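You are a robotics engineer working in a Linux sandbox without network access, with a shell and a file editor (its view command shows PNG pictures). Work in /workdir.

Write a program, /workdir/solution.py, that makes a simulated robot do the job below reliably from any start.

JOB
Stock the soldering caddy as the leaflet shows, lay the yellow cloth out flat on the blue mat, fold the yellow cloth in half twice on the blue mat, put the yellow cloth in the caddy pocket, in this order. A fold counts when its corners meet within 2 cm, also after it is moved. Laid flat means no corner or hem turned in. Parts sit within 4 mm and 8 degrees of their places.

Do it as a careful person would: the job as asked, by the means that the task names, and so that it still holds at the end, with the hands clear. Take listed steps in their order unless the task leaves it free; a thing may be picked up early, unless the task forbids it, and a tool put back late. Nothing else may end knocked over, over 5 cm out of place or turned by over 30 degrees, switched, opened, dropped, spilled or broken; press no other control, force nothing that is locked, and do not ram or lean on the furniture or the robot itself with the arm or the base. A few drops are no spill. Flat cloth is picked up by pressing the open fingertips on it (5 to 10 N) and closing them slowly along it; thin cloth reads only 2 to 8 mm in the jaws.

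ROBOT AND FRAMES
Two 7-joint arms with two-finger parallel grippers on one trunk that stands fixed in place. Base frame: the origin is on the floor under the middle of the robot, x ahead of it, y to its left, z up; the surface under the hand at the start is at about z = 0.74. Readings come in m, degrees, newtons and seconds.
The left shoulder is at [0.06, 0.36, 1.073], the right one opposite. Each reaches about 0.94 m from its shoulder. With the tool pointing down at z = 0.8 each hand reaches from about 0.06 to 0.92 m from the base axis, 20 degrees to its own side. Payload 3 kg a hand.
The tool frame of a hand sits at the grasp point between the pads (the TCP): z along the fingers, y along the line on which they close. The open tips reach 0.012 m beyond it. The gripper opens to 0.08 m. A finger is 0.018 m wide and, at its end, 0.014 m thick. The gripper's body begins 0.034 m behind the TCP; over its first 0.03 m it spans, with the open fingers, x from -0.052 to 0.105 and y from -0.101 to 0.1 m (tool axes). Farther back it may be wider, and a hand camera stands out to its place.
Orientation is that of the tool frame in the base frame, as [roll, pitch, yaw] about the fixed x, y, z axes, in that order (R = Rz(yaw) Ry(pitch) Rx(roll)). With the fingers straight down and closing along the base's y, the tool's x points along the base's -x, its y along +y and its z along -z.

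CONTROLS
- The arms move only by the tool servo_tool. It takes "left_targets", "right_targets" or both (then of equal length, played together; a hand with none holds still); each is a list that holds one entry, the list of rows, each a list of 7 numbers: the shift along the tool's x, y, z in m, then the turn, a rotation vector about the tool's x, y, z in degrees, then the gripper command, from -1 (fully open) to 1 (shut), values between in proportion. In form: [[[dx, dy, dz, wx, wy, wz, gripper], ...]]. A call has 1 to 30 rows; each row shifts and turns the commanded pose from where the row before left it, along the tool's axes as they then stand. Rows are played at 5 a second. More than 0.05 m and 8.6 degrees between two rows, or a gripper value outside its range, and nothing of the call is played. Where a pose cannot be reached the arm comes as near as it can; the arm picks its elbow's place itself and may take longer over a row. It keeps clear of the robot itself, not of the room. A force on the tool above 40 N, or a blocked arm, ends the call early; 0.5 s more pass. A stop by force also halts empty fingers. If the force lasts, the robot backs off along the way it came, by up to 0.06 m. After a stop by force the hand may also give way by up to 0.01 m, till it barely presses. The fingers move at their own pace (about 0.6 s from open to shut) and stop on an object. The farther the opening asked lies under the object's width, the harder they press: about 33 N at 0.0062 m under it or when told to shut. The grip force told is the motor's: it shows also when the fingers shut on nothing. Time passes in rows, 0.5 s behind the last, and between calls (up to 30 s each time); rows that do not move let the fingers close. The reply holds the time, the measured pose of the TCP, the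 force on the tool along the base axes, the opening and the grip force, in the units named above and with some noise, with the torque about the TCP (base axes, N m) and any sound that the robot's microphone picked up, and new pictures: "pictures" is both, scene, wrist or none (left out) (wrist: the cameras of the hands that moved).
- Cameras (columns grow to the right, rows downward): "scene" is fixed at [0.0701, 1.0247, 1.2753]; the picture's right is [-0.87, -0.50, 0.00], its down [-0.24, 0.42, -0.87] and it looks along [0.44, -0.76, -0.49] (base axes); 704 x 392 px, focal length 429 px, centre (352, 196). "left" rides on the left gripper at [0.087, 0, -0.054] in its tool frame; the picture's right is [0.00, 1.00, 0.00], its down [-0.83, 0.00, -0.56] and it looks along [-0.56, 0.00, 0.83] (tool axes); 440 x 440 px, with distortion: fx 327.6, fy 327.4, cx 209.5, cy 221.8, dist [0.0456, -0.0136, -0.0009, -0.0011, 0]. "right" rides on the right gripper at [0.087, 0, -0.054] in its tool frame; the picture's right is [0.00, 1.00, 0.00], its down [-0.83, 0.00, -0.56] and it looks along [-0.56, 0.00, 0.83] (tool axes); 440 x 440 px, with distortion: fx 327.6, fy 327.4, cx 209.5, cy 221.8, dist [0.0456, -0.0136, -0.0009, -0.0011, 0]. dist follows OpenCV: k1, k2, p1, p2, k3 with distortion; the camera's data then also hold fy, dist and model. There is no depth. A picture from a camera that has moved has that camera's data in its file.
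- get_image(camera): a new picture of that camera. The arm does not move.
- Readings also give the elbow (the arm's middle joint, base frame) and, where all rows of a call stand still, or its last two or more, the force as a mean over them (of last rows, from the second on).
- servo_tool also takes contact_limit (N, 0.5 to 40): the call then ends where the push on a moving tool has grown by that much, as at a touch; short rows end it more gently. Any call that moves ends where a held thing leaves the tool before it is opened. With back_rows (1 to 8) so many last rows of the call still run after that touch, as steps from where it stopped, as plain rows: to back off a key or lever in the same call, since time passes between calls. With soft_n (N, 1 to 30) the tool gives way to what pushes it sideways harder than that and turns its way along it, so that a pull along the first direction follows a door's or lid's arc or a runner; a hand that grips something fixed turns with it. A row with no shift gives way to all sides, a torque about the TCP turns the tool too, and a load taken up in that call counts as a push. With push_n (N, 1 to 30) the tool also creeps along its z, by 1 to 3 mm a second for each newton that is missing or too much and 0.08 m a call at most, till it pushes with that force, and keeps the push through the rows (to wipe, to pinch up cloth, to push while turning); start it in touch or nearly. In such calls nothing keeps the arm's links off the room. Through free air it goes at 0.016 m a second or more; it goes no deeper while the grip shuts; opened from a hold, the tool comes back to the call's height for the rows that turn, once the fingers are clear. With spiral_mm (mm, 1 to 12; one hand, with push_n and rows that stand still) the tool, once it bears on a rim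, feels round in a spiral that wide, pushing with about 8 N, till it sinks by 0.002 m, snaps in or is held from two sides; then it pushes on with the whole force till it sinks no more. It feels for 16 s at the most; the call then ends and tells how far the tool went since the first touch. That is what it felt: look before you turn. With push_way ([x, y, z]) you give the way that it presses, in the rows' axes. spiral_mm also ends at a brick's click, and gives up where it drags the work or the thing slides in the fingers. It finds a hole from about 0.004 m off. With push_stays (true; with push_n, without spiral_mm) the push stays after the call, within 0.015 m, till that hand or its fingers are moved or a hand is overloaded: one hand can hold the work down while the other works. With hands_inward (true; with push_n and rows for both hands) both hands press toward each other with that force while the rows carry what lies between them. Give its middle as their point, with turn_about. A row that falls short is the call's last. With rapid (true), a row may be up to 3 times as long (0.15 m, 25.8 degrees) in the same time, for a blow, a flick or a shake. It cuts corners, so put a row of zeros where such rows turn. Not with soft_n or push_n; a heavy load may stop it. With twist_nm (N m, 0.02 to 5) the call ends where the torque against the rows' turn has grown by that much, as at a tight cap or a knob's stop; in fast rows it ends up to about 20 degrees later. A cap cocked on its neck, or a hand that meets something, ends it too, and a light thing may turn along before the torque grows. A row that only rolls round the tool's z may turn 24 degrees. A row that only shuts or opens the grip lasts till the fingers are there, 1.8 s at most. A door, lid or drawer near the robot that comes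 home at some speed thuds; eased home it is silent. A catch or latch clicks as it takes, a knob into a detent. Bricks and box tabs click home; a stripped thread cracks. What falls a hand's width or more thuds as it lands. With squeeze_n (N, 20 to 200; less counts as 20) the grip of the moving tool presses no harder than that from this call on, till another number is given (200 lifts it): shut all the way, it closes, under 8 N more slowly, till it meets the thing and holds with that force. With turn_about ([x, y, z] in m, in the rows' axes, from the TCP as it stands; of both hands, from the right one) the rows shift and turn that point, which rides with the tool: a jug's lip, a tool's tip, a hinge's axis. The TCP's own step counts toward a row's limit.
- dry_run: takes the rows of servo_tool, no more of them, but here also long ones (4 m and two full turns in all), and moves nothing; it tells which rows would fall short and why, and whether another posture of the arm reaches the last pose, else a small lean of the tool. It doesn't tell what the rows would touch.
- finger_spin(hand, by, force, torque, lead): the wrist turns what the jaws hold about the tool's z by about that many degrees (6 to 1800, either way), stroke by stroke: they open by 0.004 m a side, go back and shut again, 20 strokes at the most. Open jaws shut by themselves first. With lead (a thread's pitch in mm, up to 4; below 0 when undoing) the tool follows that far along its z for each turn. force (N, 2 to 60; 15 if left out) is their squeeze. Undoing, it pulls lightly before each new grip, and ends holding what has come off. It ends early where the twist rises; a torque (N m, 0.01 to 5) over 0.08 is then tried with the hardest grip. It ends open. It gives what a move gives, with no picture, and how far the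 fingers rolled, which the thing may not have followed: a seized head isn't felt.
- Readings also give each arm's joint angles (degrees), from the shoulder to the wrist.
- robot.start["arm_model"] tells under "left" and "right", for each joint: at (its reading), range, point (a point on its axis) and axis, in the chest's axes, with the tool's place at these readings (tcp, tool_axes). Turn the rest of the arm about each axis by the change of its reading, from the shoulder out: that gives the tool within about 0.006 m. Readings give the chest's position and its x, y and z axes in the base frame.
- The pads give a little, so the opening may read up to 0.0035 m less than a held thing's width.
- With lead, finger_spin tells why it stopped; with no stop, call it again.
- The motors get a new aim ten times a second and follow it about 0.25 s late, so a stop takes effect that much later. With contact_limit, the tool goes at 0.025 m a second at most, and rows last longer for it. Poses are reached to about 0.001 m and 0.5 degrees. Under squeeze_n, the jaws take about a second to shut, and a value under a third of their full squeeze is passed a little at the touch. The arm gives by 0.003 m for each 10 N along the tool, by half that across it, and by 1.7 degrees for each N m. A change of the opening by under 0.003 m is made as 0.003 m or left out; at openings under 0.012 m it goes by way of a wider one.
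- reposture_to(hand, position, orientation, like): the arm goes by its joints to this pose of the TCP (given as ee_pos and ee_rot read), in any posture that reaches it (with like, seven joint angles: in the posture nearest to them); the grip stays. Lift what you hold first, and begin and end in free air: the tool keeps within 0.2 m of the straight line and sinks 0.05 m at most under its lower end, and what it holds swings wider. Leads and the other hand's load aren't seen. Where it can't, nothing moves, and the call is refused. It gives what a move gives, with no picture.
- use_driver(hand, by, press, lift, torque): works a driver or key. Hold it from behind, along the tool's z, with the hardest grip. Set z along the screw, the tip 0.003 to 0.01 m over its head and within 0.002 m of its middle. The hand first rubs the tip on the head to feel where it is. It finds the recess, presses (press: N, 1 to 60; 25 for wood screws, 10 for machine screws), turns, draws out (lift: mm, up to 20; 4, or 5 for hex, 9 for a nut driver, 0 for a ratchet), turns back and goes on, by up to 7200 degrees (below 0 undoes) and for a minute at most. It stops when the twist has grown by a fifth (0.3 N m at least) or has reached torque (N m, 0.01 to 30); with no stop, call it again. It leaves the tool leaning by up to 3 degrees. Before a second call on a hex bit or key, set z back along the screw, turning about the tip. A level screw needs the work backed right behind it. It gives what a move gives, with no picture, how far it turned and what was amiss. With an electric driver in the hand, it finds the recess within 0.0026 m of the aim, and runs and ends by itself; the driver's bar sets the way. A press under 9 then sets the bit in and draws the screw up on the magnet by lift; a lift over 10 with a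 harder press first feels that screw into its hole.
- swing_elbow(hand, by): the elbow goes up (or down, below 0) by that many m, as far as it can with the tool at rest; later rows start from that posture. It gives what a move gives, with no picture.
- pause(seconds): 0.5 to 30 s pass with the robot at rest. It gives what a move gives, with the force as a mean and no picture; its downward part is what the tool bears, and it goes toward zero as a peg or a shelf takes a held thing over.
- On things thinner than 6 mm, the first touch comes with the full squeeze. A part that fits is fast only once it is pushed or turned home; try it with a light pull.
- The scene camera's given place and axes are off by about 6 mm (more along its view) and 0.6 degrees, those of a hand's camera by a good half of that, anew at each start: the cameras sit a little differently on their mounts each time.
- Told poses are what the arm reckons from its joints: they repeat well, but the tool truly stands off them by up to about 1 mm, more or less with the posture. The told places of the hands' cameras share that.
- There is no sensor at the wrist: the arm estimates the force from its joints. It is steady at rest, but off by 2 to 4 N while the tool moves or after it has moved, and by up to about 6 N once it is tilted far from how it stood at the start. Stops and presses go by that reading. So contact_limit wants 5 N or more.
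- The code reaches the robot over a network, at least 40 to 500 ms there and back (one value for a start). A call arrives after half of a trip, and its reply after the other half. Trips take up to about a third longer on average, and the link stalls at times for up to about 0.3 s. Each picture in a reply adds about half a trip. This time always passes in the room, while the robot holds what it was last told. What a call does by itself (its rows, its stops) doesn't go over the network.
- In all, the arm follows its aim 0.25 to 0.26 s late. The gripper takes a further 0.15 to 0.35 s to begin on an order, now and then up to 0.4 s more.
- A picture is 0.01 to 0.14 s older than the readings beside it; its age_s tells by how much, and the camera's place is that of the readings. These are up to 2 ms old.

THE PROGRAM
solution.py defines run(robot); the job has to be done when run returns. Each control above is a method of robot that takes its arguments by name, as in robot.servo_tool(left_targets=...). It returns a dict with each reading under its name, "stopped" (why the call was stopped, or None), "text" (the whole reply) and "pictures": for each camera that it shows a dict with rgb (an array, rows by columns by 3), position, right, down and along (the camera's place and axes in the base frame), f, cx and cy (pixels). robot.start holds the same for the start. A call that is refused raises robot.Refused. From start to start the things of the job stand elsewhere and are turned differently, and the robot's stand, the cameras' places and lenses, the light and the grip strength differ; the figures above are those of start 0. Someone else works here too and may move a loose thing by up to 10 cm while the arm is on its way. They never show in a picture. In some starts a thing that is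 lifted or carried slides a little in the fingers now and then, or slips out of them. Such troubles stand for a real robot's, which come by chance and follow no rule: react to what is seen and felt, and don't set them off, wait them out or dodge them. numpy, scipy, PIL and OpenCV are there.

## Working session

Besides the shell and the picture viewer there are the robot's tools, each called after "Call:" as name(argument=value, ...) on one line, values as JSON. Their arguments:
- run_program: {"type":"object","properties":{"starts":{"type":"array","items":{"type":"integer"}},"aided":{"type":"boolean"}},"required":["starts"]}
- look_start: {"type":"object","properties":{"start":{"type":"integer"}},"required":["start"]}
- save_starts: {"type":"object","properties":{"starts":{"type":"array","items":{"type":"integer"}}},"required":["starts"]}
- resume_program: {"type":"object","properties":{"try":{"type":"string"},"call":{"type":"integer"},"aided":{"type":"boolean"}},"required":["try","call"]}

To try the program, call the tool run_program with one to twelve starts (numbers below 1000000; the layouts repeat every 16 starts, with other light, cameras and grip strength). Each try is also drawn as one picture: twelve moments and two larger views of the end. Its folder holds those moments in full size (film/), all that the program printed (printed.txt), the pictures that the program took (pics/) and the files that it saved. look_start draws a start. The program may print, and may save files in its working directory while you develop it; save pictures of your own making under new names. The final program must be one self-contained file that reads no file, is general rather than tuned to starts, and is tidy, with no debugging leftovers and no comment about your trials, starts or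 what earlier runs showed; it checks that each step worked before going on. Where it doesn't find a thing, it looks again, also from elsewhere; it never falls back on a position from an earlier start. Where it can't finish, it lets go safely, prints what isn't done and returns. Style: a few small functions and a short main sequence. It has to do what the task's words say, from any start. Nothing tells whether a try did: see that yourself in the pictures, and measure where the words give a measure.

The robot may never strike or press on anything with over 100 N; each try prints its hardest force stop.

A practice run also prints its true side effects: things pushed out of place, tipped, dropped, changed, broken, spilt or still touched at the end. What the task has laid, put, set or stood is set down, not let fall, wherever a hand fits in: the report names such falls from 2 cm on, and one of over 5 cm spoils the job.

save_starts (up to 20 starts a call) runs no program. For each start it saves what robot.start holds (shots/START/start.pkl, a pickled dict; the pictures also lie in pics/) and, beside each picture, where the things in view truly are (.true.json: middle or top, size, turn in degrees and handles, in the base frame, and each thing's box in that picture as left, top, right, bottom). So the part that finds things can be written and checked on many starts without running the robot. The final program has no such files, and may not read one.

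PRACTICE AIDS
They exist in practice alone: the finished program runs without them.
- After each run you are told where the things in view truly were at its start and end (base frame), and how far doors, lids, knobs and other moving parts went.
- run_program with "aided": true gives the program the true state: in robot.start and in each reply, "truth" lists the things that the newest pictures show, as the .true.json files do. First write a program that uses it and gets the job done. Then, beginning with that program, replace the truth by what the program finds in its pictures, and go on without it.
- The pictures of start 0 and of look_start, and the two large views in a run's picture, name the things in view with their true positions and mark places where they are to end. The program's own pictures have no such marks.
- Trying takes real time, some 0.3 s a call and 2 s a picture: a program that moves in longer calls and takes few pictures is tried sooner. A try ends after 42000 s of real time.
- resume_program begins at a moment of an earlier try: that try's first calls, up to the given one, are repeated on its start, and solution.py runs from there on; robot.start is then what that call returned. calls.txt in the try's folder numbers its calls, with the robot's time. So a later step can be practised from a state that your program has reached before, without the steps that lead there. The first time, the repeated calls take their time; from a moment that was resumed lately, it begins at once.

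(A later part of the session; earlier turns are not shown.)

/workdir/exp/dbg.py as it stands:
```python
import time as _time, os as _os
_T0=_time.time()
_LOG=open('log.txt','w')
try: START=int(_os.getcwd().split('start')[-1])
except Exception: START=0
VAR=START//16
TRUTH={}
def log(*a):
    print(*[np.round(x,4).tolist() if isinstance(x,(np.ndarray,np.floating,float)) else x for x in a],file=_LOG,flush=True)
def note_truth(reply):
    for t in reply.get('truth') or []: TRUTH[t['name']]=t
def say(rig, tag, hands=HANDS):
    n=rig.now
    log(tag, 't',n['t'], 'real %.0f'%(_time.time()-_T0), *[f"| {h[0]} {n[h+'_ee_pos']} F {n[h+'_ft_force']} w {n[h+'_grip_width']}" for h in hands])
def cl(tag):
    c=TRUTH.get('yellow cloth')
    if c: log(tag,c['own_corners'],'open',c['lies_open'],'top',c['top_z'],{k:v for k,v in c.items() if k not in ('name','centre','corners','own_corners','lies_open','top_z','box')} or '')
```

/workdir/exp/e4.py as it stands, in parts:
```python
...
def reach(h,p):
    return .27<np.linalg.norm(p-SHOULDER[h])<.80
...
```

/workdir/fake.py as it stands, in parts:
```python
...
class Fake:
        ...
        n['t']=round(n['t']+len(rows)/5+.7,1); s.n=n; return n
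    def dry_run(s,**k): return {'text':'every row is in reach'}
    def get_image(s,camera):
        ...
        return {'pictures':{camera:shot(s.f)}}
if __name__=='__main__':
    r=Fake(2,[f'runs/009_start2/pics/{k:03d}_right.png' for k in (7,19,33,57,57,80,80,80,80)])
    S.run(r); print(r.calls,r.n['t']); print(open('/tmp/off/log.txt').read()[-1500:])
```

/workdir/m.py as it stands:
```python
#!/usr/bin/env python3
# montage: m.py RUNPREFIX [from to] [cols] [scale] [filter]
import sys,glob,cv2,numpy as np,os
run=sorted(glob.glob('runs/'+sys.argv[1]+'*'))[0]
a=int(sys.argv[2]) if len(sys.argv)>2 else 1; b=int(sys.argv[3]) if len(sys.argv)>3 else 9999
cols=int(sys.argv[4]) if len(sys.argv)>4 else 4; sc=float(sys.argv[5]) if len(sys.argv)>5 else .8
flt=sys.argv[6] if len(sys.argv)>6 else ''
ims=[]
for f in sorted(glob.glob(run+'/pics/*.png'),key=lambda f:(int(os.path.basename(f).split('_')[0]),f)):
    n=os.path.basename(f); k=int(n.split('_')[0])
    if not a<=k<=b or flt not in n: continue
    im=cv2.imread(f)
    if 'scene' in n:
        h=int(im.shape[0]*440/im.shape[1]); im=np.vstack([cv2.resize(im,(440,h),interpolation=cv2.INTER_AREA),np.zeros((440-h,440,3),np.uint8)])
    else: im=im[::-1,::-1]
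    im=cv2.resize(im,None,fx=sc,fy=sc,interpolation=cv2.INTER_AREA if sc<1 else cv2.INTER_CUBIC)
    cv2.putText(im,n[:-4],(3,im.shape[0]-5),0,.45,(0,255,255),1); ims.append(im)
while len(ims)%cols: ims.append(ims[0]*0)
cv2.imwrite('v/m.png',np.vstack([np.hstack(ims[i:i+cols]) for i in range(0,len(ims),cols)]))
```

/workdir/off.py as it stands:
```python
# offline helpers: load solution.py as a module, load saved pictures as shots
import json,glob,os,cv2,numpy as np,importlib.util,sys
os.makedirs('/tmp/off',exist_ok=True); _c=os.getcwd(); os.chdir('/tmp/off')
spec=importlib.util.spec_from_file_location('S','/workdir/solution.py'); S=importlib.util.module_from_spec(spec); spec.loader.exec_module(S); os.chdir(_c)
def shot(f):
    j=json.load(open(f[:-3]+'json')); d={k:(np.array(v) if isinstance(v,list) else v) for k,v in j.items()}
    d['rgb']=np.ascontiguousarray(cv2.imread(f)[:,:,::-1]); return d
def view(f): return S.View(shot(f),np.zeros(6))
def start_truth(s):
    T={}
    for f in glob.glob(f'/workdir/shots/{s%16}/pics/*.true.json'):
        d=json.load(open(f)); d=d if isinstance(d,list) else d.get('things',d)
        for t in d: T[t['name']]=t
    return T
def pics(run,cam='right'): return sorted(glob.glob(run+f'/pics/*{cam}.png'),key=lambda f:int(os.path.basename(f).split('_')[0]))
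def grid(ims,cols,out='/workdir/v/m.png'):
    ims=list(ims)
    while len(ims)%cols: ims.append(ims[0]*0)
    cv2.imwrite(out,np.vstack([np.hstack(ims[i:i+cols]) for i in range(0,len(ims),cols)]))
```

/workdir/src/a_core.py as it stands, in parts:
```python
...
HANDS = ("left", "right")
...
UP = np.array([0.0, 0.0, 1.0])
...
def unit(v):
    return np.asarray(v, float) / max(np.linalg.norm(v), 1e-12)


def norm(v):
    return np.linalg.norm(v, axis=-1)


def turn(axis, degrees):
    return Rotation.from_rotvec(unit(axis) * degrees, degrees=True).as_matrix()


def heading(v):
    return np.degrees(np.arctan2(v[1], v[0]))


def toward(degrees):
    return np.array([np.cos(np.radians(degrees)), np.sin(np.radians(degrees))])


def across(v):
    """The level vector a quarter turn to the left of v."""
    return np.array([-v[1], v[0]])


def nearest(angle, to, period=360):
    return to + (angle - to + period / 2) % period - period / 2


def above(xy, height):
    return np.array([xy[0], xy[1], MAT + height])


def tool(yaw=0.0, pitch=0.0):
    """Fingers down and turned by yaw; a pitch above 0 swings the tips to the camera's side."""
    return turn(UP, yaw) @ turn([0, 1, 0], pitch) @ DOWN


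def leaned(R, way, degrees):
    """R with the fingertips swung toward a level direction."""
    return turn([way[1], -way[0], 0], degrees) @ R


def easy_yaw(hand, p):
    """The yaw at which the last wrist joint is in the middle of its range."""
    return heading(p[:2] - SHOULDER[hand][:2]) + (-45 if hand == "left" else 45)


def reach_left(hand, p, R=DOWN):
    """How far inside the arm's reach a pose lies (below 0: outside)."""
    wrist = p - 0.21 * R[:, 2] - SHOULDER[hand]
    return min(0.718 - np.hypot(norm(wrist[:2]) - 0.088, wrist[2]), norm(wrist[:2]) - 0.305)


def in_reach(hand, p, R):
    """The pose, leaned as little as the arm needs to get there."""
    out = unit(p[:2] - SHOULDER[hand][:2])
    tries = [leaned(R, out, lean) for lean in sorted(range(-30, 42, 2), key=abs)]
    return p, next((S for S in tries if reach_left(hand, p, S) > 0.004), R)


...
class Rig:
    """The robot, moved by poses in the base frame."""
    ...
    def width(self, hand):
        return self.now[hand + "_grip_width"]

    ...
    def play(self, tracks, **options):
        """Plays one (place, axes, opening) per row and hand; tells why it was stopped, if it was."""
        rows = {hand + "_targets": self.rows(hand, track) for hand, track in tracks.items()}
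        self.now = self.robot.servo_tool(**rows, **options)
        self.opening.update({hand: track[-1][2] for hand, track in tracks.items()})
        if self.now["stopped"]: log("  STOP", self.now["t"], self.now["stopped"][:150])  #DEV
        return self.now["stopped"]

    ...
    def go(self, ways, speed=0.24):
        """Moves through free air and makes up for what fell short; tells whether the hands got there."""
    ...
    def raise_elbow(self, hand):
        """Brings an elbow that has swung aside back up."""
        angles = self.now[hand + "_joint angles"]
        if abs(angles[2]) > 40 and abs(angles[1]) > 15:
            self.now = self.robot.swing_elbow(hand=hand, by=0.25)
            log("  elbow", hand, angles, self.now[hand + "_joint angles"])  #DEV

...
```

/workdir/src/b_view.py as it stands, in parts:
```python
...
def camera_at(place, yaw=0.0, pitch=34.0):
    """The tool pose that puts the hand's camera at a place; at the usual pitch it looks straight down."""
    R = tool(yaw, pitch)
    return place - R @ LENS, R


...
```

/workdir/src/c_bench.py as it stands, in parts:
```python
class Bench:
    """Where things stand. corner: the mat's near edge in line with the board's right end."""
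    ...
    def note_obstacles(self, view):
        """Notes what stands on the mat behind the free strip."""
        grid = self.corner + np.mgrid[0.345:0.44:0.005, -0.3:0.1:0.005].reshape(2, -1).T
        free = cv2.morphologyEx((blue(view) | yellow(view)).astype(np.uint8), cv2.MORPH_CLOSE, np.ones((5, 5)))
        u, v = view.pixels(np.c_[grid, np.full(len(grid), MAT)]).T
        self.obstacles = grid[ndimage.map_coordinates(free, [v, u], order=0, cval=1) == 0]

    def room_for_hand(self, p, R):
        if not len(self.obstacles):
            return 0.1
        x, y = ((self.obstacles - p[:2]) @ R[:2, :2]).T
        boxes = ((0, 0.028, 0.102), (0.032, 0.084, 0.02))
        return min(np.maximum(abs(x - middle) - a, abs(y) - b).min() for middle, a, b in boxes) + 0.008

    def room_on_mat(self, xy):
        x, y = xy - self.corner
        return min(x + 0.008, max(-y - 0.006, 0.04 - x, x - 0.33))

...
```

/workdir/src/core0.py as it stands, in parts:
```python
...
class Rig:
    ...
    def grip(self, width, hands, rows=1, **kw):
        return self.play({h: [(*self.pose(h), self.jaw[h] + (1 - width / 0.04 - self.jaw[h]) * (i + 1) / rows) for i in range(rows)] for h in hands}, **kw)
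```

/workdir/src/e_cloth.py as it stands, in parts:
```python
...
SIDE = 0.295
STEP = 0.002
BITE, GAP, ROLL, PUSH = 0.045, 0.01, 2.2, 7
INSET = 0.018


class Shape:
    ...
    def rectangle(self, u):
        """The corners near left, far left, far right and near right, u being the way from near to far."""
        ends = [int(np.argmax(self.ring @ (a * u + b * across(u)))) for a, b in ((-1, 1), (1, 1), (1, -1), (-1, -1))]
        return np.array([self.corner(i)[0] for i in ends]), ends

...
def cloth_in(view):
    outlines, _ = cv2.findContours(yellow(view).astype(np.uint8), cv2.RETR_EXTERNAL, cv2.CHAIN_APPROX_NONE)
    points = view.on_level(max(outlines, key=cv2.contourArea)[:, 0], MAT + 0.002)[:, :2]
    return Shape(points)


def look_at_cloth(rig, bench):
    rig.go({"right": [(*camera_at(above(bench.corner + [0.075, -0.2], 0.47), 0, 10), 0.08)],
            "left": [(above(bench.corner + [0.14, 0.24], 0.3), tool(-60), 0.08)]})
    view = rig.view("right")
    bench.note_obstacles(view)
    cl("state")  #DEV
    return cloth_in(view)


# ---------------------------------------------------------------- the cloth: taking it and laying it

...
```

Call:
resume_program(try="010_start49", call=66, aided=true)

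```text
start 49: the program ran to its end; ended at 232 s after 25 calls; force stops 0; side effects: none; picture: runs/013_start49/film.png
truly, at the start (base frame, m): cleaner bottle middle [0.62, 0.485, 0.796], turned 93.0 degrees; flux bottle middle [0.615, 0.404, 0.79], turned -68.0 degrees; solder paste jar middle [0.519, 0.408, 0.772], turned -145.0 degrees; solder tube middle [0.556, 0.461, 0.789], turned -54.0 degrees; tip tinner pot middle [0.533, 0.529, 0.765], turned -121.0 degrees; solder mask bottle middle [0.408, 0.534, 0.776], turned 127.0 degrees; swab box middle [0.638, 0.538, 0.778], turned 165.0 degrees; braid box middle [0.36, 0.431, 0.749], turned -52.0 degrees; yellow cloth middle [0.592, -0.141, 0.757], its own corners [[0.702, -0.122, 0.744], [0.647, -0.193, 0.741], [0.547, -0.156, 0.741], [0.551, -0.037, 0.741]], 28% lying open; blue mat top [0.745, 0.195, 0.74], turned 90.0 degrees; caddy pocket top [0.535, 0.141, 0.754], turned -90.0 degrees; soldering caddy middle [0.535, 0.204, 0.761], turned -90.0 degrees; caddy board middle [0.535, 0.27, 0.75], turned -90.0 degrees
truly, at the end (base frame, m): cleaner bottle middle [0.62, 0.485, 0.796], turned 93.0 degrees; flux bottle middle [0.615, 0.404, 0.79], turned -68.0 degrees; solder paste jar middle [0.519, 0.408, 0.772], turned -145.0 degrees; solder tube middle [0.556, 0.461, 0.789], turned -54.0 degrees; tip tinner pot middle [0.533, 0.529, 0.765], turned -121.0 degrees; solder mask bottle middle [0.408, 0.534, 0.776], turned 127.0 degrees; swab box middle [0.638, 0.538, 0.778], turned 165.0 degrees; braid box middle [0.36, 0.431, 0.749], turned -52.0 degrees; yellow cloth middle [0.536, 0.143, 0.766], its own corners [[0.555, 0.065, 0.763], [0.636, 0.088, 0.756], [0.622, 0.089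, 0.755], [0.582, 0.09, 0.758]], 27% lying open; blue mat top [0.745, 0.195, 0.74], turned 90.0 degrees; caddy pocket top [0.535, 0.141, 0.754], turned -90.0 degrees; soldering caddy middle [0.535, 0.204, 0.761], turned -90.0 degrees; caddy board middle [0.535, 0.27, 0.75], turned -90.0 degrees; caddy leaflet middle [0.871, 0.162, 0.873], turned -104.0 degrees
```

Call:
resume_program(try="010_start49", call=66, aided=true)

```text
start 49: the program ran to its end; ended at 232 s after 27 calls; force stops 0; side effects: none; picture: runs/014_start49/film.png
truly, at the start (base frame, m): cleaner bottle middle [0.62, 0.485, 0.796], turned 93.0 degrees; flux bottle middle [0.615, 0.404, 0.79], turned -68.0 degrees; solder paste jar middle [0.519, 0.408, 0.772], turned -145.0 degrees; solder tube middle [0.556, 0.461, 0.789], turned -54.0 degrees; tip tinner pot middle [0.533, 0.529, 0.765], turned -121.0 degrees; solder mask bottle middle [0.408, 0.534, 0.776], turned 127.0 degrees; swab box middle [0.638, 0.538, 0.778], turned 165.0 degrees; braid box middle [0.36, 0.431, 0.749], turned -52.0 degrees; yellow cloth middle [0.592, -0.141, 0.757], its own corners [[0.702, -0.122, 0.744], [0.647, -0.193, 0.741], [0.547, -0.156, 0.741], [0.551, -0.037, 0.741]], 28% lying open; blue mat top [0.745, 0.195, 0.74], turned 90.0 degrees; caddy pocket top [0.535, 0.141, 0.754], turned -90.0 degrees; soldering caddy middle [0.535, 0.204, 0.761], turned -90.0 degrees; caddy board middle [0.535, 0.27, 0.75], turned -90.0 degrees
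truly, at the end (base frame, m): cleaner bottle middle [0.62, 0.485, 0.796], turned 93.0 degrees; flux bottle middle [0.615, 0.404, 0.79], turned -68.0 degrees; solder paste jar middle [0.519, 0.408, 0.772], turned -145.0 degrees; solder tube middle [0.556, 0.461, 0.789], turned -54.0 degrees; tip tinner pot middle [0.533, 0.529, 0.765], turned -121.0 degrees; solder mask bottle middle [0.408, 0.534, 0.776], turned 127.0 degrees; swab box middle [0.638, 0.538, 0.778], turned 165.0 degrees; braid box middle [0.36, 0.431, 0.749], turned -52.0 degrees; yellow cloth middle [0.53, 0.145, 0.767], its own corners [[0.473, 0.086, 0.755], [0.546, 0.113, 0.755], [0.469, 0.117, 0.755], [0.459, 0.107, 0.755]], 25% lying open; blue mat top [0.745, 0.195, 0.74], turned 90.0 degrees; caddy pocket top [0.535, 0.141, 0.754], turned -90.0 degrees; soldering caddy middle [0.535, 0.204, 0.761], turned -90.0 degrees; caddy board middle [0.535, 0.27, 0.75], turned -90.0 degrees; caddy leaflet middle [0.871, 0.162, 0.873], turned -104.0 degrees
truly, parts that move: brown carton left bottom flap turns from 90 (shut) to 0 (open) degrees: 0 at the start, 0 to 0 on the way, 0 at the end; brown carton left wall turns from 90 (shut) to 0 (open) degrees: 2 at the start, 2 to 2 on the way, 2 at the end
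```

```bash
cd /workdir && for r in 012 013 014; do echo == $r; cut -c1-230 runs/${r}_start49/log.txt; done; ./m.py 012 1 999 6 .5; cp v/m.png v/a.png; ./m.py 013 1 999 6 .5; cp v/m.png v/b.png; ./m.py 014 1 999 6 .5; python3 -c "
import cv2,numpy as np
cv2.imwrite('v/m.png',np.vstack([cv2.imread(f) for f in ('v/a.png','v/b.png','v/m.png')]))"; ls runs/013_start49/pics | grep png | tr '\n' ' '
```

```text
== 012
/workdir/runs/012_start49 0
state [[0.381, -0.347, 0.746], [0.386, -0.059, 0.754], [0.405, -0.051, 0.752], [0.394, -0.339, 0.758]] open 0.5 top 0.758 
  STOP 193.7 stopped in row 5 (right hand): the force on the tool passed its limit at 75 N (the readings are from after the stop); the commanded pose is now the me
centre t 193.7 real 1161 | r [0.4569, -0.1986, 0.7547] F [1.3, 1.2, 0.8] w 0.0298
== 013
/workdir/runs/013_start49 1
state [[0.381, -0.347, 0.746], [0.386, -0.059, 0.754], [0.405, -0.051, 0.752], [0.394, -0.339, 0.758]] open 0.5 top 0.758 
pinched t 195.0 real 59 | r [0.4552, -0.3178, 0.7555] F [0.8, -7.0, 6.8] w 0.0029
let go flipped True t 199.9 real 107 | r [0.4573, -0.077, 0.765] F [0.0, -1.1, 8.2] w 0.0029
twice corner spread 0.0529
twice [[0.393, -0.058, 0.746], [0.384, -0.059, 0.754], [0.399, -0.055, 0.743], [0.436, -0.063, 0.745]] open 0.26 top 0.774 
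pinched t 213.5 real 171 | r [0.4574, -0.1591, 0.7548] F [-0.3, -2.6, 5.3] w 0.0118
  SHORT 220.9 {'right': [-0.0, 0.002, -0.003, 0.099, 0.3, 0.2]}
pocket corner spread 0.0845
pocket [[0.555, 0.065, 0.763], [0.636, 0.088, 0.756], [0.622, 0.089, 0.755], [0.582, 0.09, 0.758]] open 0.27 top 0.795 
== 014
/workdir/runs/014_start49 2
state [[0.381, -0.347, 0.746], [0.386, -0.059, 0.754], [0.405, -0.051, 0.752], [0.394, -0.339, 0.758]] open 0.5 top 0.758 
pinched t 195.9 real 62 | r [0.4584, -0.0878, 0.7549] F [-0.6, 2.9, 2.2] w 0.0031
twice corner spread 0.0432
twice [[0.381, -0.347, 0.746], [0.396, -0.307, 0.747], [0.414, -0.345, 0.757], [0.389, -0.337, 0.754]] open 0.27 top 0.771 
pinched t 212.2 real 173 | r [0.4534, -0.2303, 0.7586] F [-7.0, 9.0, 16.3] w 0.0067
  SHORT 221.0 {'right': [0.002, -0.003, -0.007, 0.099, -0.201, -0.3]}
pocket corner spread 0.0872
pocket [[0.473, 0.086, 0.755], [0.546, 0.113, 0.755], [0.469, 0.117, 0.755], [0.459, 0.107, 0.755]] open 0.25 top 0.801 
091_right.png 096_right.png 097_right.png 100_left.png 102_right.png 105_right.png 106_left.png 111_left.png 112_right.png 113_left.png 116_left.png 118_right.png 
```

View /workdir/v/m.png

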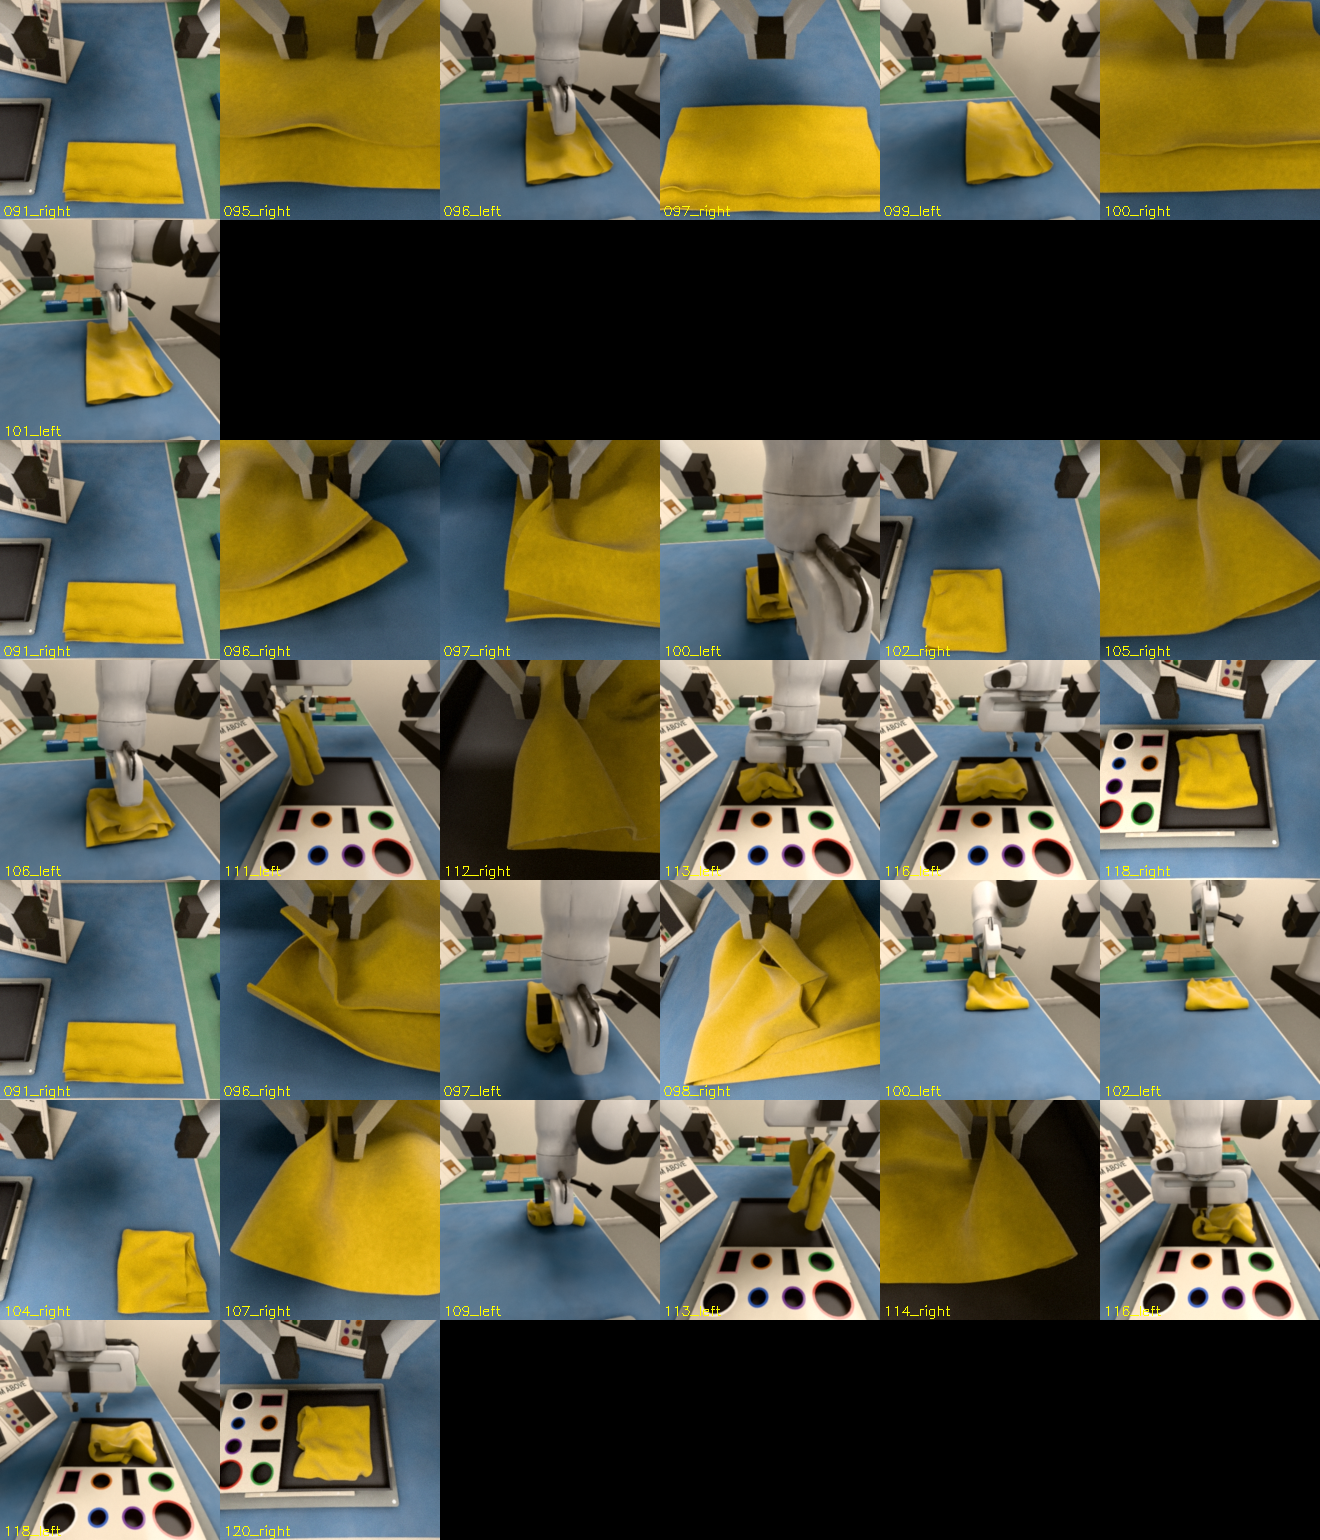

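```bash
cd /workdir
python3 - <<'E'
s=open('src/e_cloth.py').read()
i=s.index("# ---------------------------------------------------------------- the cloth: taking it")
head=s[:i]
a=head.index("def look_at_cloth"); head=head[:a]
head=head.replace("BITE, GAP, ROLL, PUSH = 0.045, 0.01, 2.2, 7\nINSET = 0.018\n","")
open('src/e_shape.py','w').write(head.rstrip()+"\n\n\n")
E
cat > src/f_cloth.py <<'E'
def look_at_cloth(rig, bench):
    rig.go({"left": [(above(bench.corner + [0.14, 0.24], 0.3), tool(-60), 0.08)]})
    rig.go({"right": [(*camera_at(above(bench.corner + [0.075, -0.2], 0.47), 0, 10), 0.08)]})
    for hand in HANDS:
        rig.raise_elbow(hand)
    view = rig.view("right")
    bench.note_obstacles(view)
    cl("state")  #DEV
    return cloth_in(view)


# ---------------------------------------------------------------- the cloth: taking it and laying it

BITE, GAP, ROLL, PUSH = 0.045, 0.01, 2.2, 7
INSET = 0.018


class Pinch:
    """A grip on the cloth's edge: one finger on the mat outside it, the other on the cloth."""

    def __init__(self, hand, point, normal, to_partner):
        self.hand, self.point, self.normal = hand, point, normal
        inward = across(normal) * np.sign(across(normal) @ to_partner)
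        self.yaw = heading(inward)
        self.R = leaned(leaned(tool(self.yaw), inward, np.interp(norm(to_partner), [0.11, 0.21], [LEAN, 0])), -normal, ROLL)
        self.start = point - normal * (BITE - GAP) / 2
        self.end = point - normal * BITE

    def pose(self, xy, height, turned=0.0):
        return in_reach(self.hand, above(xy, height), turn(UP, turned) @ self.R)

    def margin(self, bench):
        """The least room that the reach, the leaflet, the board and the mat's edge leave to this grip."""
        p = above(self.start, 0.014)
        finger = self.point + self.normal * (GAP + 0.014)
        wrist = abs(nearest(self.yaw - easy_yaw(self.hand, p), 0))
        return min(reach_left(self.hand, p, self.R) + 0.01, bench.room_for_hand(p, self.R), bench.room_on_mat(finger), (150 - wrist) / 1000)


def edge_grips(left, right, outward):
    """Both hands' grips on the edge between two corners."""
    along = unit(left - right)
    normal = across(along) * np.sign(across(along) @ outward)
    left, right = left - along * INSET, right + along * INSET
    return [Pinch("left", left, normal, right - left), Pinch("right", right, normal, left - right)]


def pinch_up(rig, grips):
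    """Presses the open fingers on the cloth's edge and shuts them toward the inner one."""
    for g in sorted(grips, key=lambda g: g.hand == "left"):
        if not rig.go({g.hand: [(*g.pose(g.start, 0.08), BITE + GAP)]}):
            return False
    if rig.move({g.hand: [g.pose(g.start, z) for z in (0.04, 0.032, 0.026, 0.023)] for g in grips}):
        return False
    shut = np.r_[np.zeros(4), np.arange(0.007, BITE + GAP - 0.012, 0.007) / (BITE + GAP), 1, 1, 1]
    moved = np.r_[0, 0, shut[:-2]]
    rig.play({g.hand: [(rig.pose(g.hand)[0] + np.r_[g.end - g.start, 0] * m, rig.pose(g.hand)[1], (BITE + GAP) * (1 - s))
                       for s, m in zip(shut, moved)] for g in grips}, push_n=PUSH, pictures="wrist")
    if any(rig.width(g.hand) > 0.016 for g in grips):
        rig.play({g.hand: [(*rig.pose(g.hand), 0)] * 3 for g in grips})
    say(rig, "pinched", [g.hand for g in grips])  #DEV
    return all(rig.width(g.hand) > 0.0009 for g in grips)


class Carry:
    """Both hands holding the cloth; they move as a pair, given by its middle and the heading from right to left."""

    def __init__(self, rig, grips):
        self.rig, self.grips = rig, grips
        left, right = (rig.pose(h)[0][:2] for h in HANDS)
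        self.start, self.half, self.line = (left + right) / 2, norm(left - right) / 2, nearest(heading(left - right), 80)

    def move(self, stages, speed, **options):
        return self.rig.move({g.hand: [g.pose(middle + toward(line) * self.half * side, height, line - self.line)
                                       for middle, height, line in stages] for g, side in zip(self.grips, (1, -1))}, speed, **options)

    def hang(self, middle, to, height, line):
        """Lifts the cloth over its middle till it hangs free, and takes it to a place."""
        over = (self.start + middle) / 2
        stages = [(self.start, 0.05, self.line), (over, height * 0.75, self.line)]
        stages += [(over + (to - over) * s, height, self.line + (line - self.line) * s) for s in (0.2, 0.4, 0.6, 0.8, 1)]
        return self.move(stages, 0.18)


def let_go(rig, hands, way=np.zeros(2), flipped=False):
    """Opens the fingers so that the hem between them unrolls along the way."""
    say(rig, "let go flipped %s" % flipped, hands)  #DEV
    wide = BITE + GAP
    if flipped:
        steps = [(0, 0, 0.03), (0, 0, 0.03)] + [(s, 0, 0.03) for s in np.arange(0.014, BITE + 0.03, 0.012)]
    else:
        opening = np.linspace(0.02, wide, 6)
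        steps = [(s / 2, 0, w) for s, w in zip(np.r_[0, 0, opening], np.r_[opening, wide, wide])]
    steps += [(steps[-1][0], up, steps[-1][2]) for up in (0.02, 0.05, 0.08)]
    rig.play({h: [(rig.pose(h)[0] + np.r_[way * s, up], rig.pose(h)[1], opening) for s, up, opening in steps] for h in hands}, pictures="wrist")


def corner_below(rig, hand, way, outward):
    """The corner of the cloth's lower half that a hand is about to reach."""
    view, p = rig.view(hand), rig.pose(hand)[0][:2]
    shape = cloth_in(view)
    near = (norm(shape.ring - p) < 0.11) & ((shape.ring - p) @ way > 0.02)
    return shape.ring[np.argmax(np.where(near, shape.ring @ (way + outward), -9))]


def fold(rig, grips, middle, edge, way, layers):
    """Lifts the cloth by an edge, lays its lower half from a place backward and the held half forward onto it."""
    if not pinch_up(rig, grips):
        return let_go(rig, HANDS)
    carry, line, hanging = Carry(rig, grips), nearest(heading(way) + 90, 90, 180), SIDE - BITE + 0.012
    carry.hang(middle, edge + way * 0.02, hanging + 0.03, line)
    crease, radius = edge - way * SIDE / 2, SIDE / 2 - BITE
    arc = [(crease + way * radius * np.sin(a), 0.016 + 0.004 * layers + 0.92 * radius * np.cos(a), line) for a in np.radians([0, 15, 30, 45])]
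    carry.move([(edge + way * 0.005, hanging - 0.005, line), (crease - way * 0.005, hanging - SIDE / 2 + 0.01, line)] + arc[1:], 0.12)
    sides = [toward(line), -toward(line)]
    corners = [corner_below(rig, hand, way, side) for hand, side in zip(HANDS, sides)]
    log("  below", edge, np.array(corners)); cl("  true")  #DEV
    end, line = np.mean(corners, 0) - way * (BITE - OVER), nearest(heading(corners[0] - corners[1]), line)
    carry.move([(end - way * 0.015, 0.06 + 0.004 * layers, line), (end, 0.035 + 0.004 * layers, line), (end, DROP + 0.004 * layers, line)], 0.08, pictures="wrist")
    let_go(rig, HANDS, way)


def into_pocket(rig, bench, grips, middle):
    if not pinch_up(rig, grips):
        return let_go(rig, HANDS)
    carry, way = Carry(rig, grips), np.array([-1.0, 0.0])
    hanging, edge = SIDE / 2 - BITE + 0.012 + 0.014, bench.pocket - way * SIDE / 4 + [0, -0.008]
    carry.hang(middle, edge + way * -0.005, hanging + 0.06, 90)
    end = edge + way * (SIDE / 2 - BITE)
    carry.move([(edge - way * 0.005, hanging + 0.005, 90), (edge + way * 0.015, hanging - 0.008, 90), (end - way * 0.015, 0.052, 90), (end, 0.04, 90)], 0.08, pictures="wrist")
    let_go(rig, HANDS, way)
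E
cat > exp/e10.py <<'E'
TRY=int(_os.path.basename(_os.getcwd())[:3]) if _os.path.basename(_os.getcwd())[:3].isdigit() else 15
LEAN,OVER,DROP=14,0.003,.014
def spread4(tag):
    c=np.array(TRUTH['yellow cloth']['own_corners']); log(tag,'gaps',np.sort([norm(c[i]-c[j]) for i in range(4) for j in range(i)]).round(3))
def run(robot):
    rig=Rig(robot); bench=Bench(np.array([.535,.27])); u=np.array([1.,0])
    shape=look_at_cloth(rig,bench)
    (nl,fl,fr,nr),_=shape.rectangle(u); u=toward(-30)
    fold(rig,edge_grips(fl,fr,fl-nl),shape.middle,bench.corner+[.25,-.24],u,1)
    shape=look_at_cloth(rig,bench); spread4('once')
    (nl,fl,fr,nr),_=shape.rectangle(u); log(shape.rectangle(u)[0]); u=toward(0)
    fold(rig,edge_grips(nl,fl,fl-fr),shape.middle,bench.corner+[.25,-.16],u,2)
    shape=look_at_cloth(rig,bench); spread4('twice')
    (nl,fl,fr,nr),_=shape.rectangle(u); log(shape.rectangle(u)[0])
    into_pocket(rig,bench,edge_grips(nl,nr,nl-fl),shape.middle)
    rig.go({"left": [(above(bench.corner + [0.14, 0.44], 0.3), tool(-60), 0.08)]})
    rig.go({'right':[camera_at(above(bench.pocket-[.1,0],.35),0,15)]}); rig.view('right'); spread4('pocket'); cl('end')
E
sed -i 's/^def __main__//' fake.py; python3 - <<'E'
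s=open('/workdir/fake.py').read()
s=s.replace("    def dry_run(s,**k)","    def swing_elbow(s,**k): return s.n\n    def dry_run(s,**k)")
s=s[:s.index("if __name__")]+'''if __name__=='__main__':
    r=Fake(49,[f'runs/010_start49/pics/{k:03d}_right.png' for k in (80,89,97,97,97)])
    S.corner_below=lambda rig,hand,way,outward: rig.pose(hand)[0][:2]+way*.07+outward*.018
    S.run(r); print(r.calls,r.n['t']); print(open('/tmp/off/log.txt').read()[-1500:])
'''
open('/workdir/fake.py','w').write(s)
E
./build.sh src/a_core.py src/b_view.py exp/dbg.py src/c_bench.py src/e_shape.py src/f_cloth.py exp/e10.py && python3 fake.py 2>&1 | tail -12 | cut -c1-200
```

```text
530 solution.py
Traceback (most recent call last):
  File "/workdir/fake.py", line 29, in <module>
    S.run(r); print(r.calls,r.n['t']); print(open('/tmp/off/log.txt').read()[-1500:])
    ~~~~~^^^
  File "/workdir/solution.py", line 521, in run
    shape=look_at_cloth(rig,bench); spread4('once')
                                    ~~~~~~~^^^^^^^^
  File "/workdir/solution.py", line 515, in spread4
    c=np.array(TRUTH['yellow cloth']['own_corners']); log(tag,'gaps',np.sort([norm(c[i]-c[j]) for i in range(4) for j in range(i)]).round(3))
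               ~~~~~^^^^^^^^^^^^^^^^
KeyError: 'yellow cloth'
```

```bash
cd /workdir && sed -i "s/^    S.run(r)/    S.note_truth(r.start); S.run(r)/" fake.py && python3 fake.py 2>&1 | tail -22 | cut -c1-200
```

```text
31 93.1
 F [0.0, -0.1, 0.1] w 0.002 | r [0.4935, -0.3104, 0.758] F [0.0, 0.0, 0.1] w 0.002
state [[0.702, -0.122, 0.744], [0.647, -0.193, 0.741], [0.547, -0.156, 0.741], [0.551, -0.037, 0.741]] open 0.28 top 0.795 
once gaps [0.09, 0.107, 0.119, 0.159, 0.173, 0.183]
[[0.3921, -0.0499], [0.5306, -0.0452], [0.5263, -0.3462], [0.3816, -0.3464]]
pinched t 46.6 real 0 | l [0.4116, -0.0943, 0.763] F [0.0, -0.1, 0.1] w 0.002 | r [0.5141, -0.0908, 0.763] F [0.0, 0.0, 0.1] w 0.002
  below [0.6, -0.14] [[0.595, -0.0707], [0.595, -0.2093]]
  true [[0.702, -0.122, 0.744], [0.647, -0.193, 0.741], [0.547, -0.156, 0.741], [0.551, -0.037, 0.741]] open 0.28 top 0.795 
let go flipped False t 57.5 real 0 | l [0.553, -0.0887, 0.762] F [0.0, -0.1, 0.1] w 0.002 | r [0.553, -0.1913, 0.762] F [0.0, 0.0, 0.1] w 0.002
state [[0.702, -0.122, 0.744], [0.647, -0.193, 0.741], [0.547, -0.156, 0.741], [0.551, -0.037, 0.741]] open 0.28 top 0.795 
twice gaps [0.09, 0.107, 0.119, 0.159, 0.173, 0.183]
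[[0.3876, -0.0568], [0.5307, -0.0473], [0.5323, -0.195], [0.3783, -0.2006]]
pinched t 77.2 real 0 | l [0.4313, -0.0777, 0.763] F [0.0, -0.1, 0.1] w 0.002 | r [0.4243, -0.1856, 0.763] F [0.0, 0.0, 0.1] w 0.002
let go flipped False t 84.6 real 0 | l [0.5062, 0.1871, 0.78] F [0.0, -0.1, 0.1] w 0.002 | r [0.5062, 0.0789, 0.78] F [0.0, 0.0, 0.1] w 0.002
pocket gaps [0.09, 0.107, 0.119, 0.159, 0.173, 0.183]
end [[0.702, -0.122, 0.744], [0.647, -0.193, 0.741], [0.547, -0.156, 0.741], [0.551, -0.037, 0.741]] open 0.28 top 0.795 
```

Call:
resume_program(try="010_start49", call=59, aided=true)

```text
start 49: the program ran to its end; ended at 260 s after 38 calls; force stops 1, the hardest at 73 N; side effects: none; picture: runs/015_start49/film.png
truly, at the start (base frame, m): cleaner bottle middle [0.62, 0.485, 0.796], turned 93.0 degrees; flux bottle middle [0.615, 0.404, 0.79], turned -68.0 degrees; solder paste jar middle [0.519, 0.408, 0.772], turned -145.0 degrees; solder tube middle [0.556, 0.461, 0.789], turned -54.0 degrees; tip tinner pot middle [0.533, 0.529, 0.765], turned -121.0 degrees; solder mask bottle middle [0.408, 0.534, 0.776], turned 127.0 degrees; swab box middle [0.638, 0.538, 0.778], turned 165.0 degrees; braid box middle [0.36, 0.431, 0.749], turned -52.0 degrees; yellow cloth middle [0.592, -0.141, 0.757], its own corners [[0.702, -0.122, 0.744], [0.647, -0.193, 0.741], [0.547, -0.156, 0.741], [0.551, -0.037, 0.741]], 28% lying open; blue mat top [0.745, 0.195, 0.74], turned 90.0 degrees; caddy pocket top [0.535, 0.141, 0.754], turned -90.0 degrees; soldering caddy middle [0.535, 0.204, 0.761], turned -90.0 degrees; caddy board middle [0.535, 0.27, 0.75], turned -90.0 degrees
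truly, at the end (base frame, m): cleaner bottle middle [0.62, 0.485, 0.796], turned 93.0 degrees; flux bottle middle [0.615, 0.404, 0.79], turned -68.0 degrees; solder paste jar middle [0.519, 0.408, 0.772], turned -145.0 degrees; solder tube middle [0.556, 0.461, 0.789], turned -54.0 degrees; tip tinner pot middle [0.533, 0.529, 0.765], turned -121.0 degrees; solder mask bottle middle [0.408, 0.534, 0.776], turned 127.0 degrees; swab box middle [0.638, 0.538, 0.778], turned 165.0 degrees; braid box middle [0.36, 0.431, 0.749], turned -52.0 degrees; yellow cloth middle [0.54, 0.123, 0.767], its own corners [[0.602, -0.007, 0.741], [0.563, 0.25, 0.774], [0.597, 0.256, 0.781], [0.567, -0.012, 0.746]], 39% lying open; blue mat top [0.745, 0.195, 0.74], turned 90.0 degrees; caddy pocket top [0.534, 0.141, 0.754], turned -90.0 degrees; soldering caddy middle [0.534, 0.204, 0.761], turned -90.0 degrees; caddy board middle [0.535, 0.27, 0.75], turned -90.0 degrees; caddy leaflet middle [0.871, 0.162, 0.873], turned -104.0 degrees
truly, parts that move: brown carton left top flap turns from 90 (shut) to 0 (open) degrees: 0 at the start, 0 to 0 on the way, 0 at the end; brown carton left wall turns from 90 (shut) to 0 (open) degrees: 2 at the start, 2 to 2 on the way, 2 at the end; brown carton left bottom flap turns from 90 (shut) to 0 (open) degrees: 0 at the start, 0 to 0 on the way, 0 at the end; brown carton front bottom flap turns from 90 (shut) to 0 (open) degrees: 0 at the start, 0 to 0 on the way, 0 at the end
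```

```bash
cd /workdir; cut -c1-250 runs/015_start49/log.txt; ./m.py 015 1 999 7 .45
```

```text
  elbow left [-90.3, 47.9, 112.5, 137.4, -45.9, 72.5, -11.4] [-130.5, 19.4, 145.0, 140.6, -13.1, 56.3, -36.6]
  elbow right [-46.5, -19.6, 59.8, 115.9, 18.5, 84.8, 6.8] [-41.1, -17.0, 55.7, 116.1, 15.9, 84.0, 9.0]
state [[0.37, -0.34, 0.746], [0.387, -0.059, 0.755], [0.661, -0.05, 0.75], [0.663, -0.342, 0.741]] open 0.97 top 0.755 
pinched t 178.9 real 1111 | l [0.617, -0.0609, 0.7537] F [0.2, 0.8, 6.2] w 0.0029 | r [0.617, -0.3223, 0.7536] F [3.7, 0.8, 7.0] w 0.0026
  below [0.6, -0.22] [[0.6916, -0.1246], [0.5402, -0.3547]]
  true [[0.53, -0.354, 0.741], [0.674, -0.111, 0.741], [0.603, -0.065, 0.828], [0.461, -0.311, 0.816]] open 0.52 top 0.83 
let go flipped False t 191.0 real 1211 | l [0.6512, -0.1109, 0.7628] F [-4.3, -0.7, 6.4] w 0.0026 | r [0.507, -0.3285, 0.7593] F [0.2, 1.2, -1.7] w 0.0026
  elbow left [-54.0, -36.7, 62.1, 139.4, 35.8, 64.5, -74.3] [-18.3, -19.2, 30.5, 141.4, 11.6, 55.6, -55.6]
state [[0.542, -0.362, 0.742], [0.675, -0.11, 0.741], [0.68, -0.12, 0.746], [0.522, -0.358, 0.744]] open 0.46 top 0.759 
once gaps [0.012, 0.02, 0.279, 0.285, 0.286, 0.291]
[[0.5933, -0.0464], [0.7052, -0.1171], [0.5702, -0.3652], [0.4414, -0.3099]]
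  SHORT 211.4 {'left': [-0.02, 0.059, 0.04, 1.908, 1.983, -4.866]}
  SHORT 212.8 {'left': [-0.02, 0.059, 0.04, 1.848, 1.903, -4.867]}
  SHORT 213.7 {'left': [-0.02, 0.059, 0.04, 1.848, 1.903, -4.867]}
let go flipped False t 213.7 real 1270 | l [0.5789, -0.0117, 0.8598] F [-3.8, 1.2, 0.3] w 0.0547 | r [0.6803, -0.123, 0.82] F [-0.7, 3.2, -0.9] w 0.0552
  elbow right [-68.4, -42.2, 69.1, 113.6, 37.3, 95.6, -9.3] [-35.0, -14.2, 50.9, 115.8, 13.4, 83.7, 11.1]
state [[0.542, -0.362, 0.742], [0.675, -0.11, 0.741], [0.68, -0.12, 0.746], [0.522, -0.358, 0.744]] open 0.46 top 0.759 
twice gaps [0.012, 0.02, 0.279, 0.285, 0.286, 0.291]
[[0.5939, -0.0454], [0.7046, -0.1168], [0.5695, -0.3662], [0.4423, -0.3085]]
  STOP 237.4 stopped in row 13 (right hand): the force on the tool passed its limit at 73 N (the readings are from after the stop); the commanded pose is now the m
pinched t 237.4 real 1349 | l [0.62, -0.0832, 0.7555] F [-5.0, -0.3, 1.4] w 0.0029 | r [0.4869, -0.3119, 0.7559] F [1.0, 1.8, 0.3] w 0.0034
let go flipped False t 245.1 real 1453 | l [0.509, 0.2643, 0.7862] F [0.6, 0.6, 15.4] w 0.0029 | r [0.5072, 0.0006, 0.7802] F [1.6, 0.2, -0.8] w 0.0034
pocket gaps [0.035, 0.036, 0.262, 0.264, 0.266, 0.272]
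end [[0.602, -0.007, 0.741], [0.563, 0.25, 0.774], [0.597, 0.256, 0.781], [0.567, -0.012, 0.746]] open 0.39 top 0.793 
```

View /workdir/v/m.png

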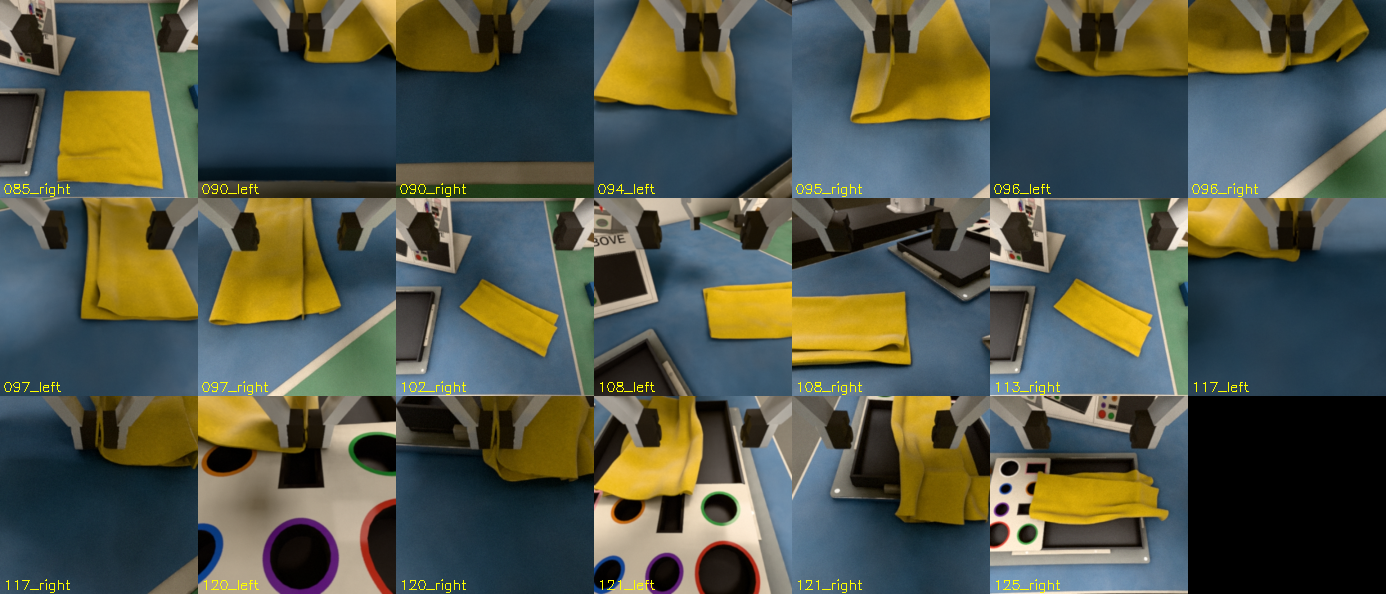

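```bash
cd /workdir && python3 - <<'E'
from off import *
ims=[]
for n,box in (('090_left',(100,0,220)),('090_right',(110,0,220)),('094_left',(150,60,220)),('095_right',(60,70,220)),('096_left',(60,0,220)),('096_right',(200,0,240)),('097_left',(150,90,220)),('097_right',(160,100,220)),('108_right',(90,190,220))):
    im=cv2.imread(f'runs/015_start49/pics/{n}.png')[::-1,::-1]; x,y,s=box
    im=cv2.resize(im[y:y+s,x:x+s],(440,440),interpolation=cv2.INTER_CUBIC); cv2.putText(im,n,(3,430),0,.5,(0,255,255),1); ims.append(im)
grid(ims,3)
E
```

```text
(no output)
```

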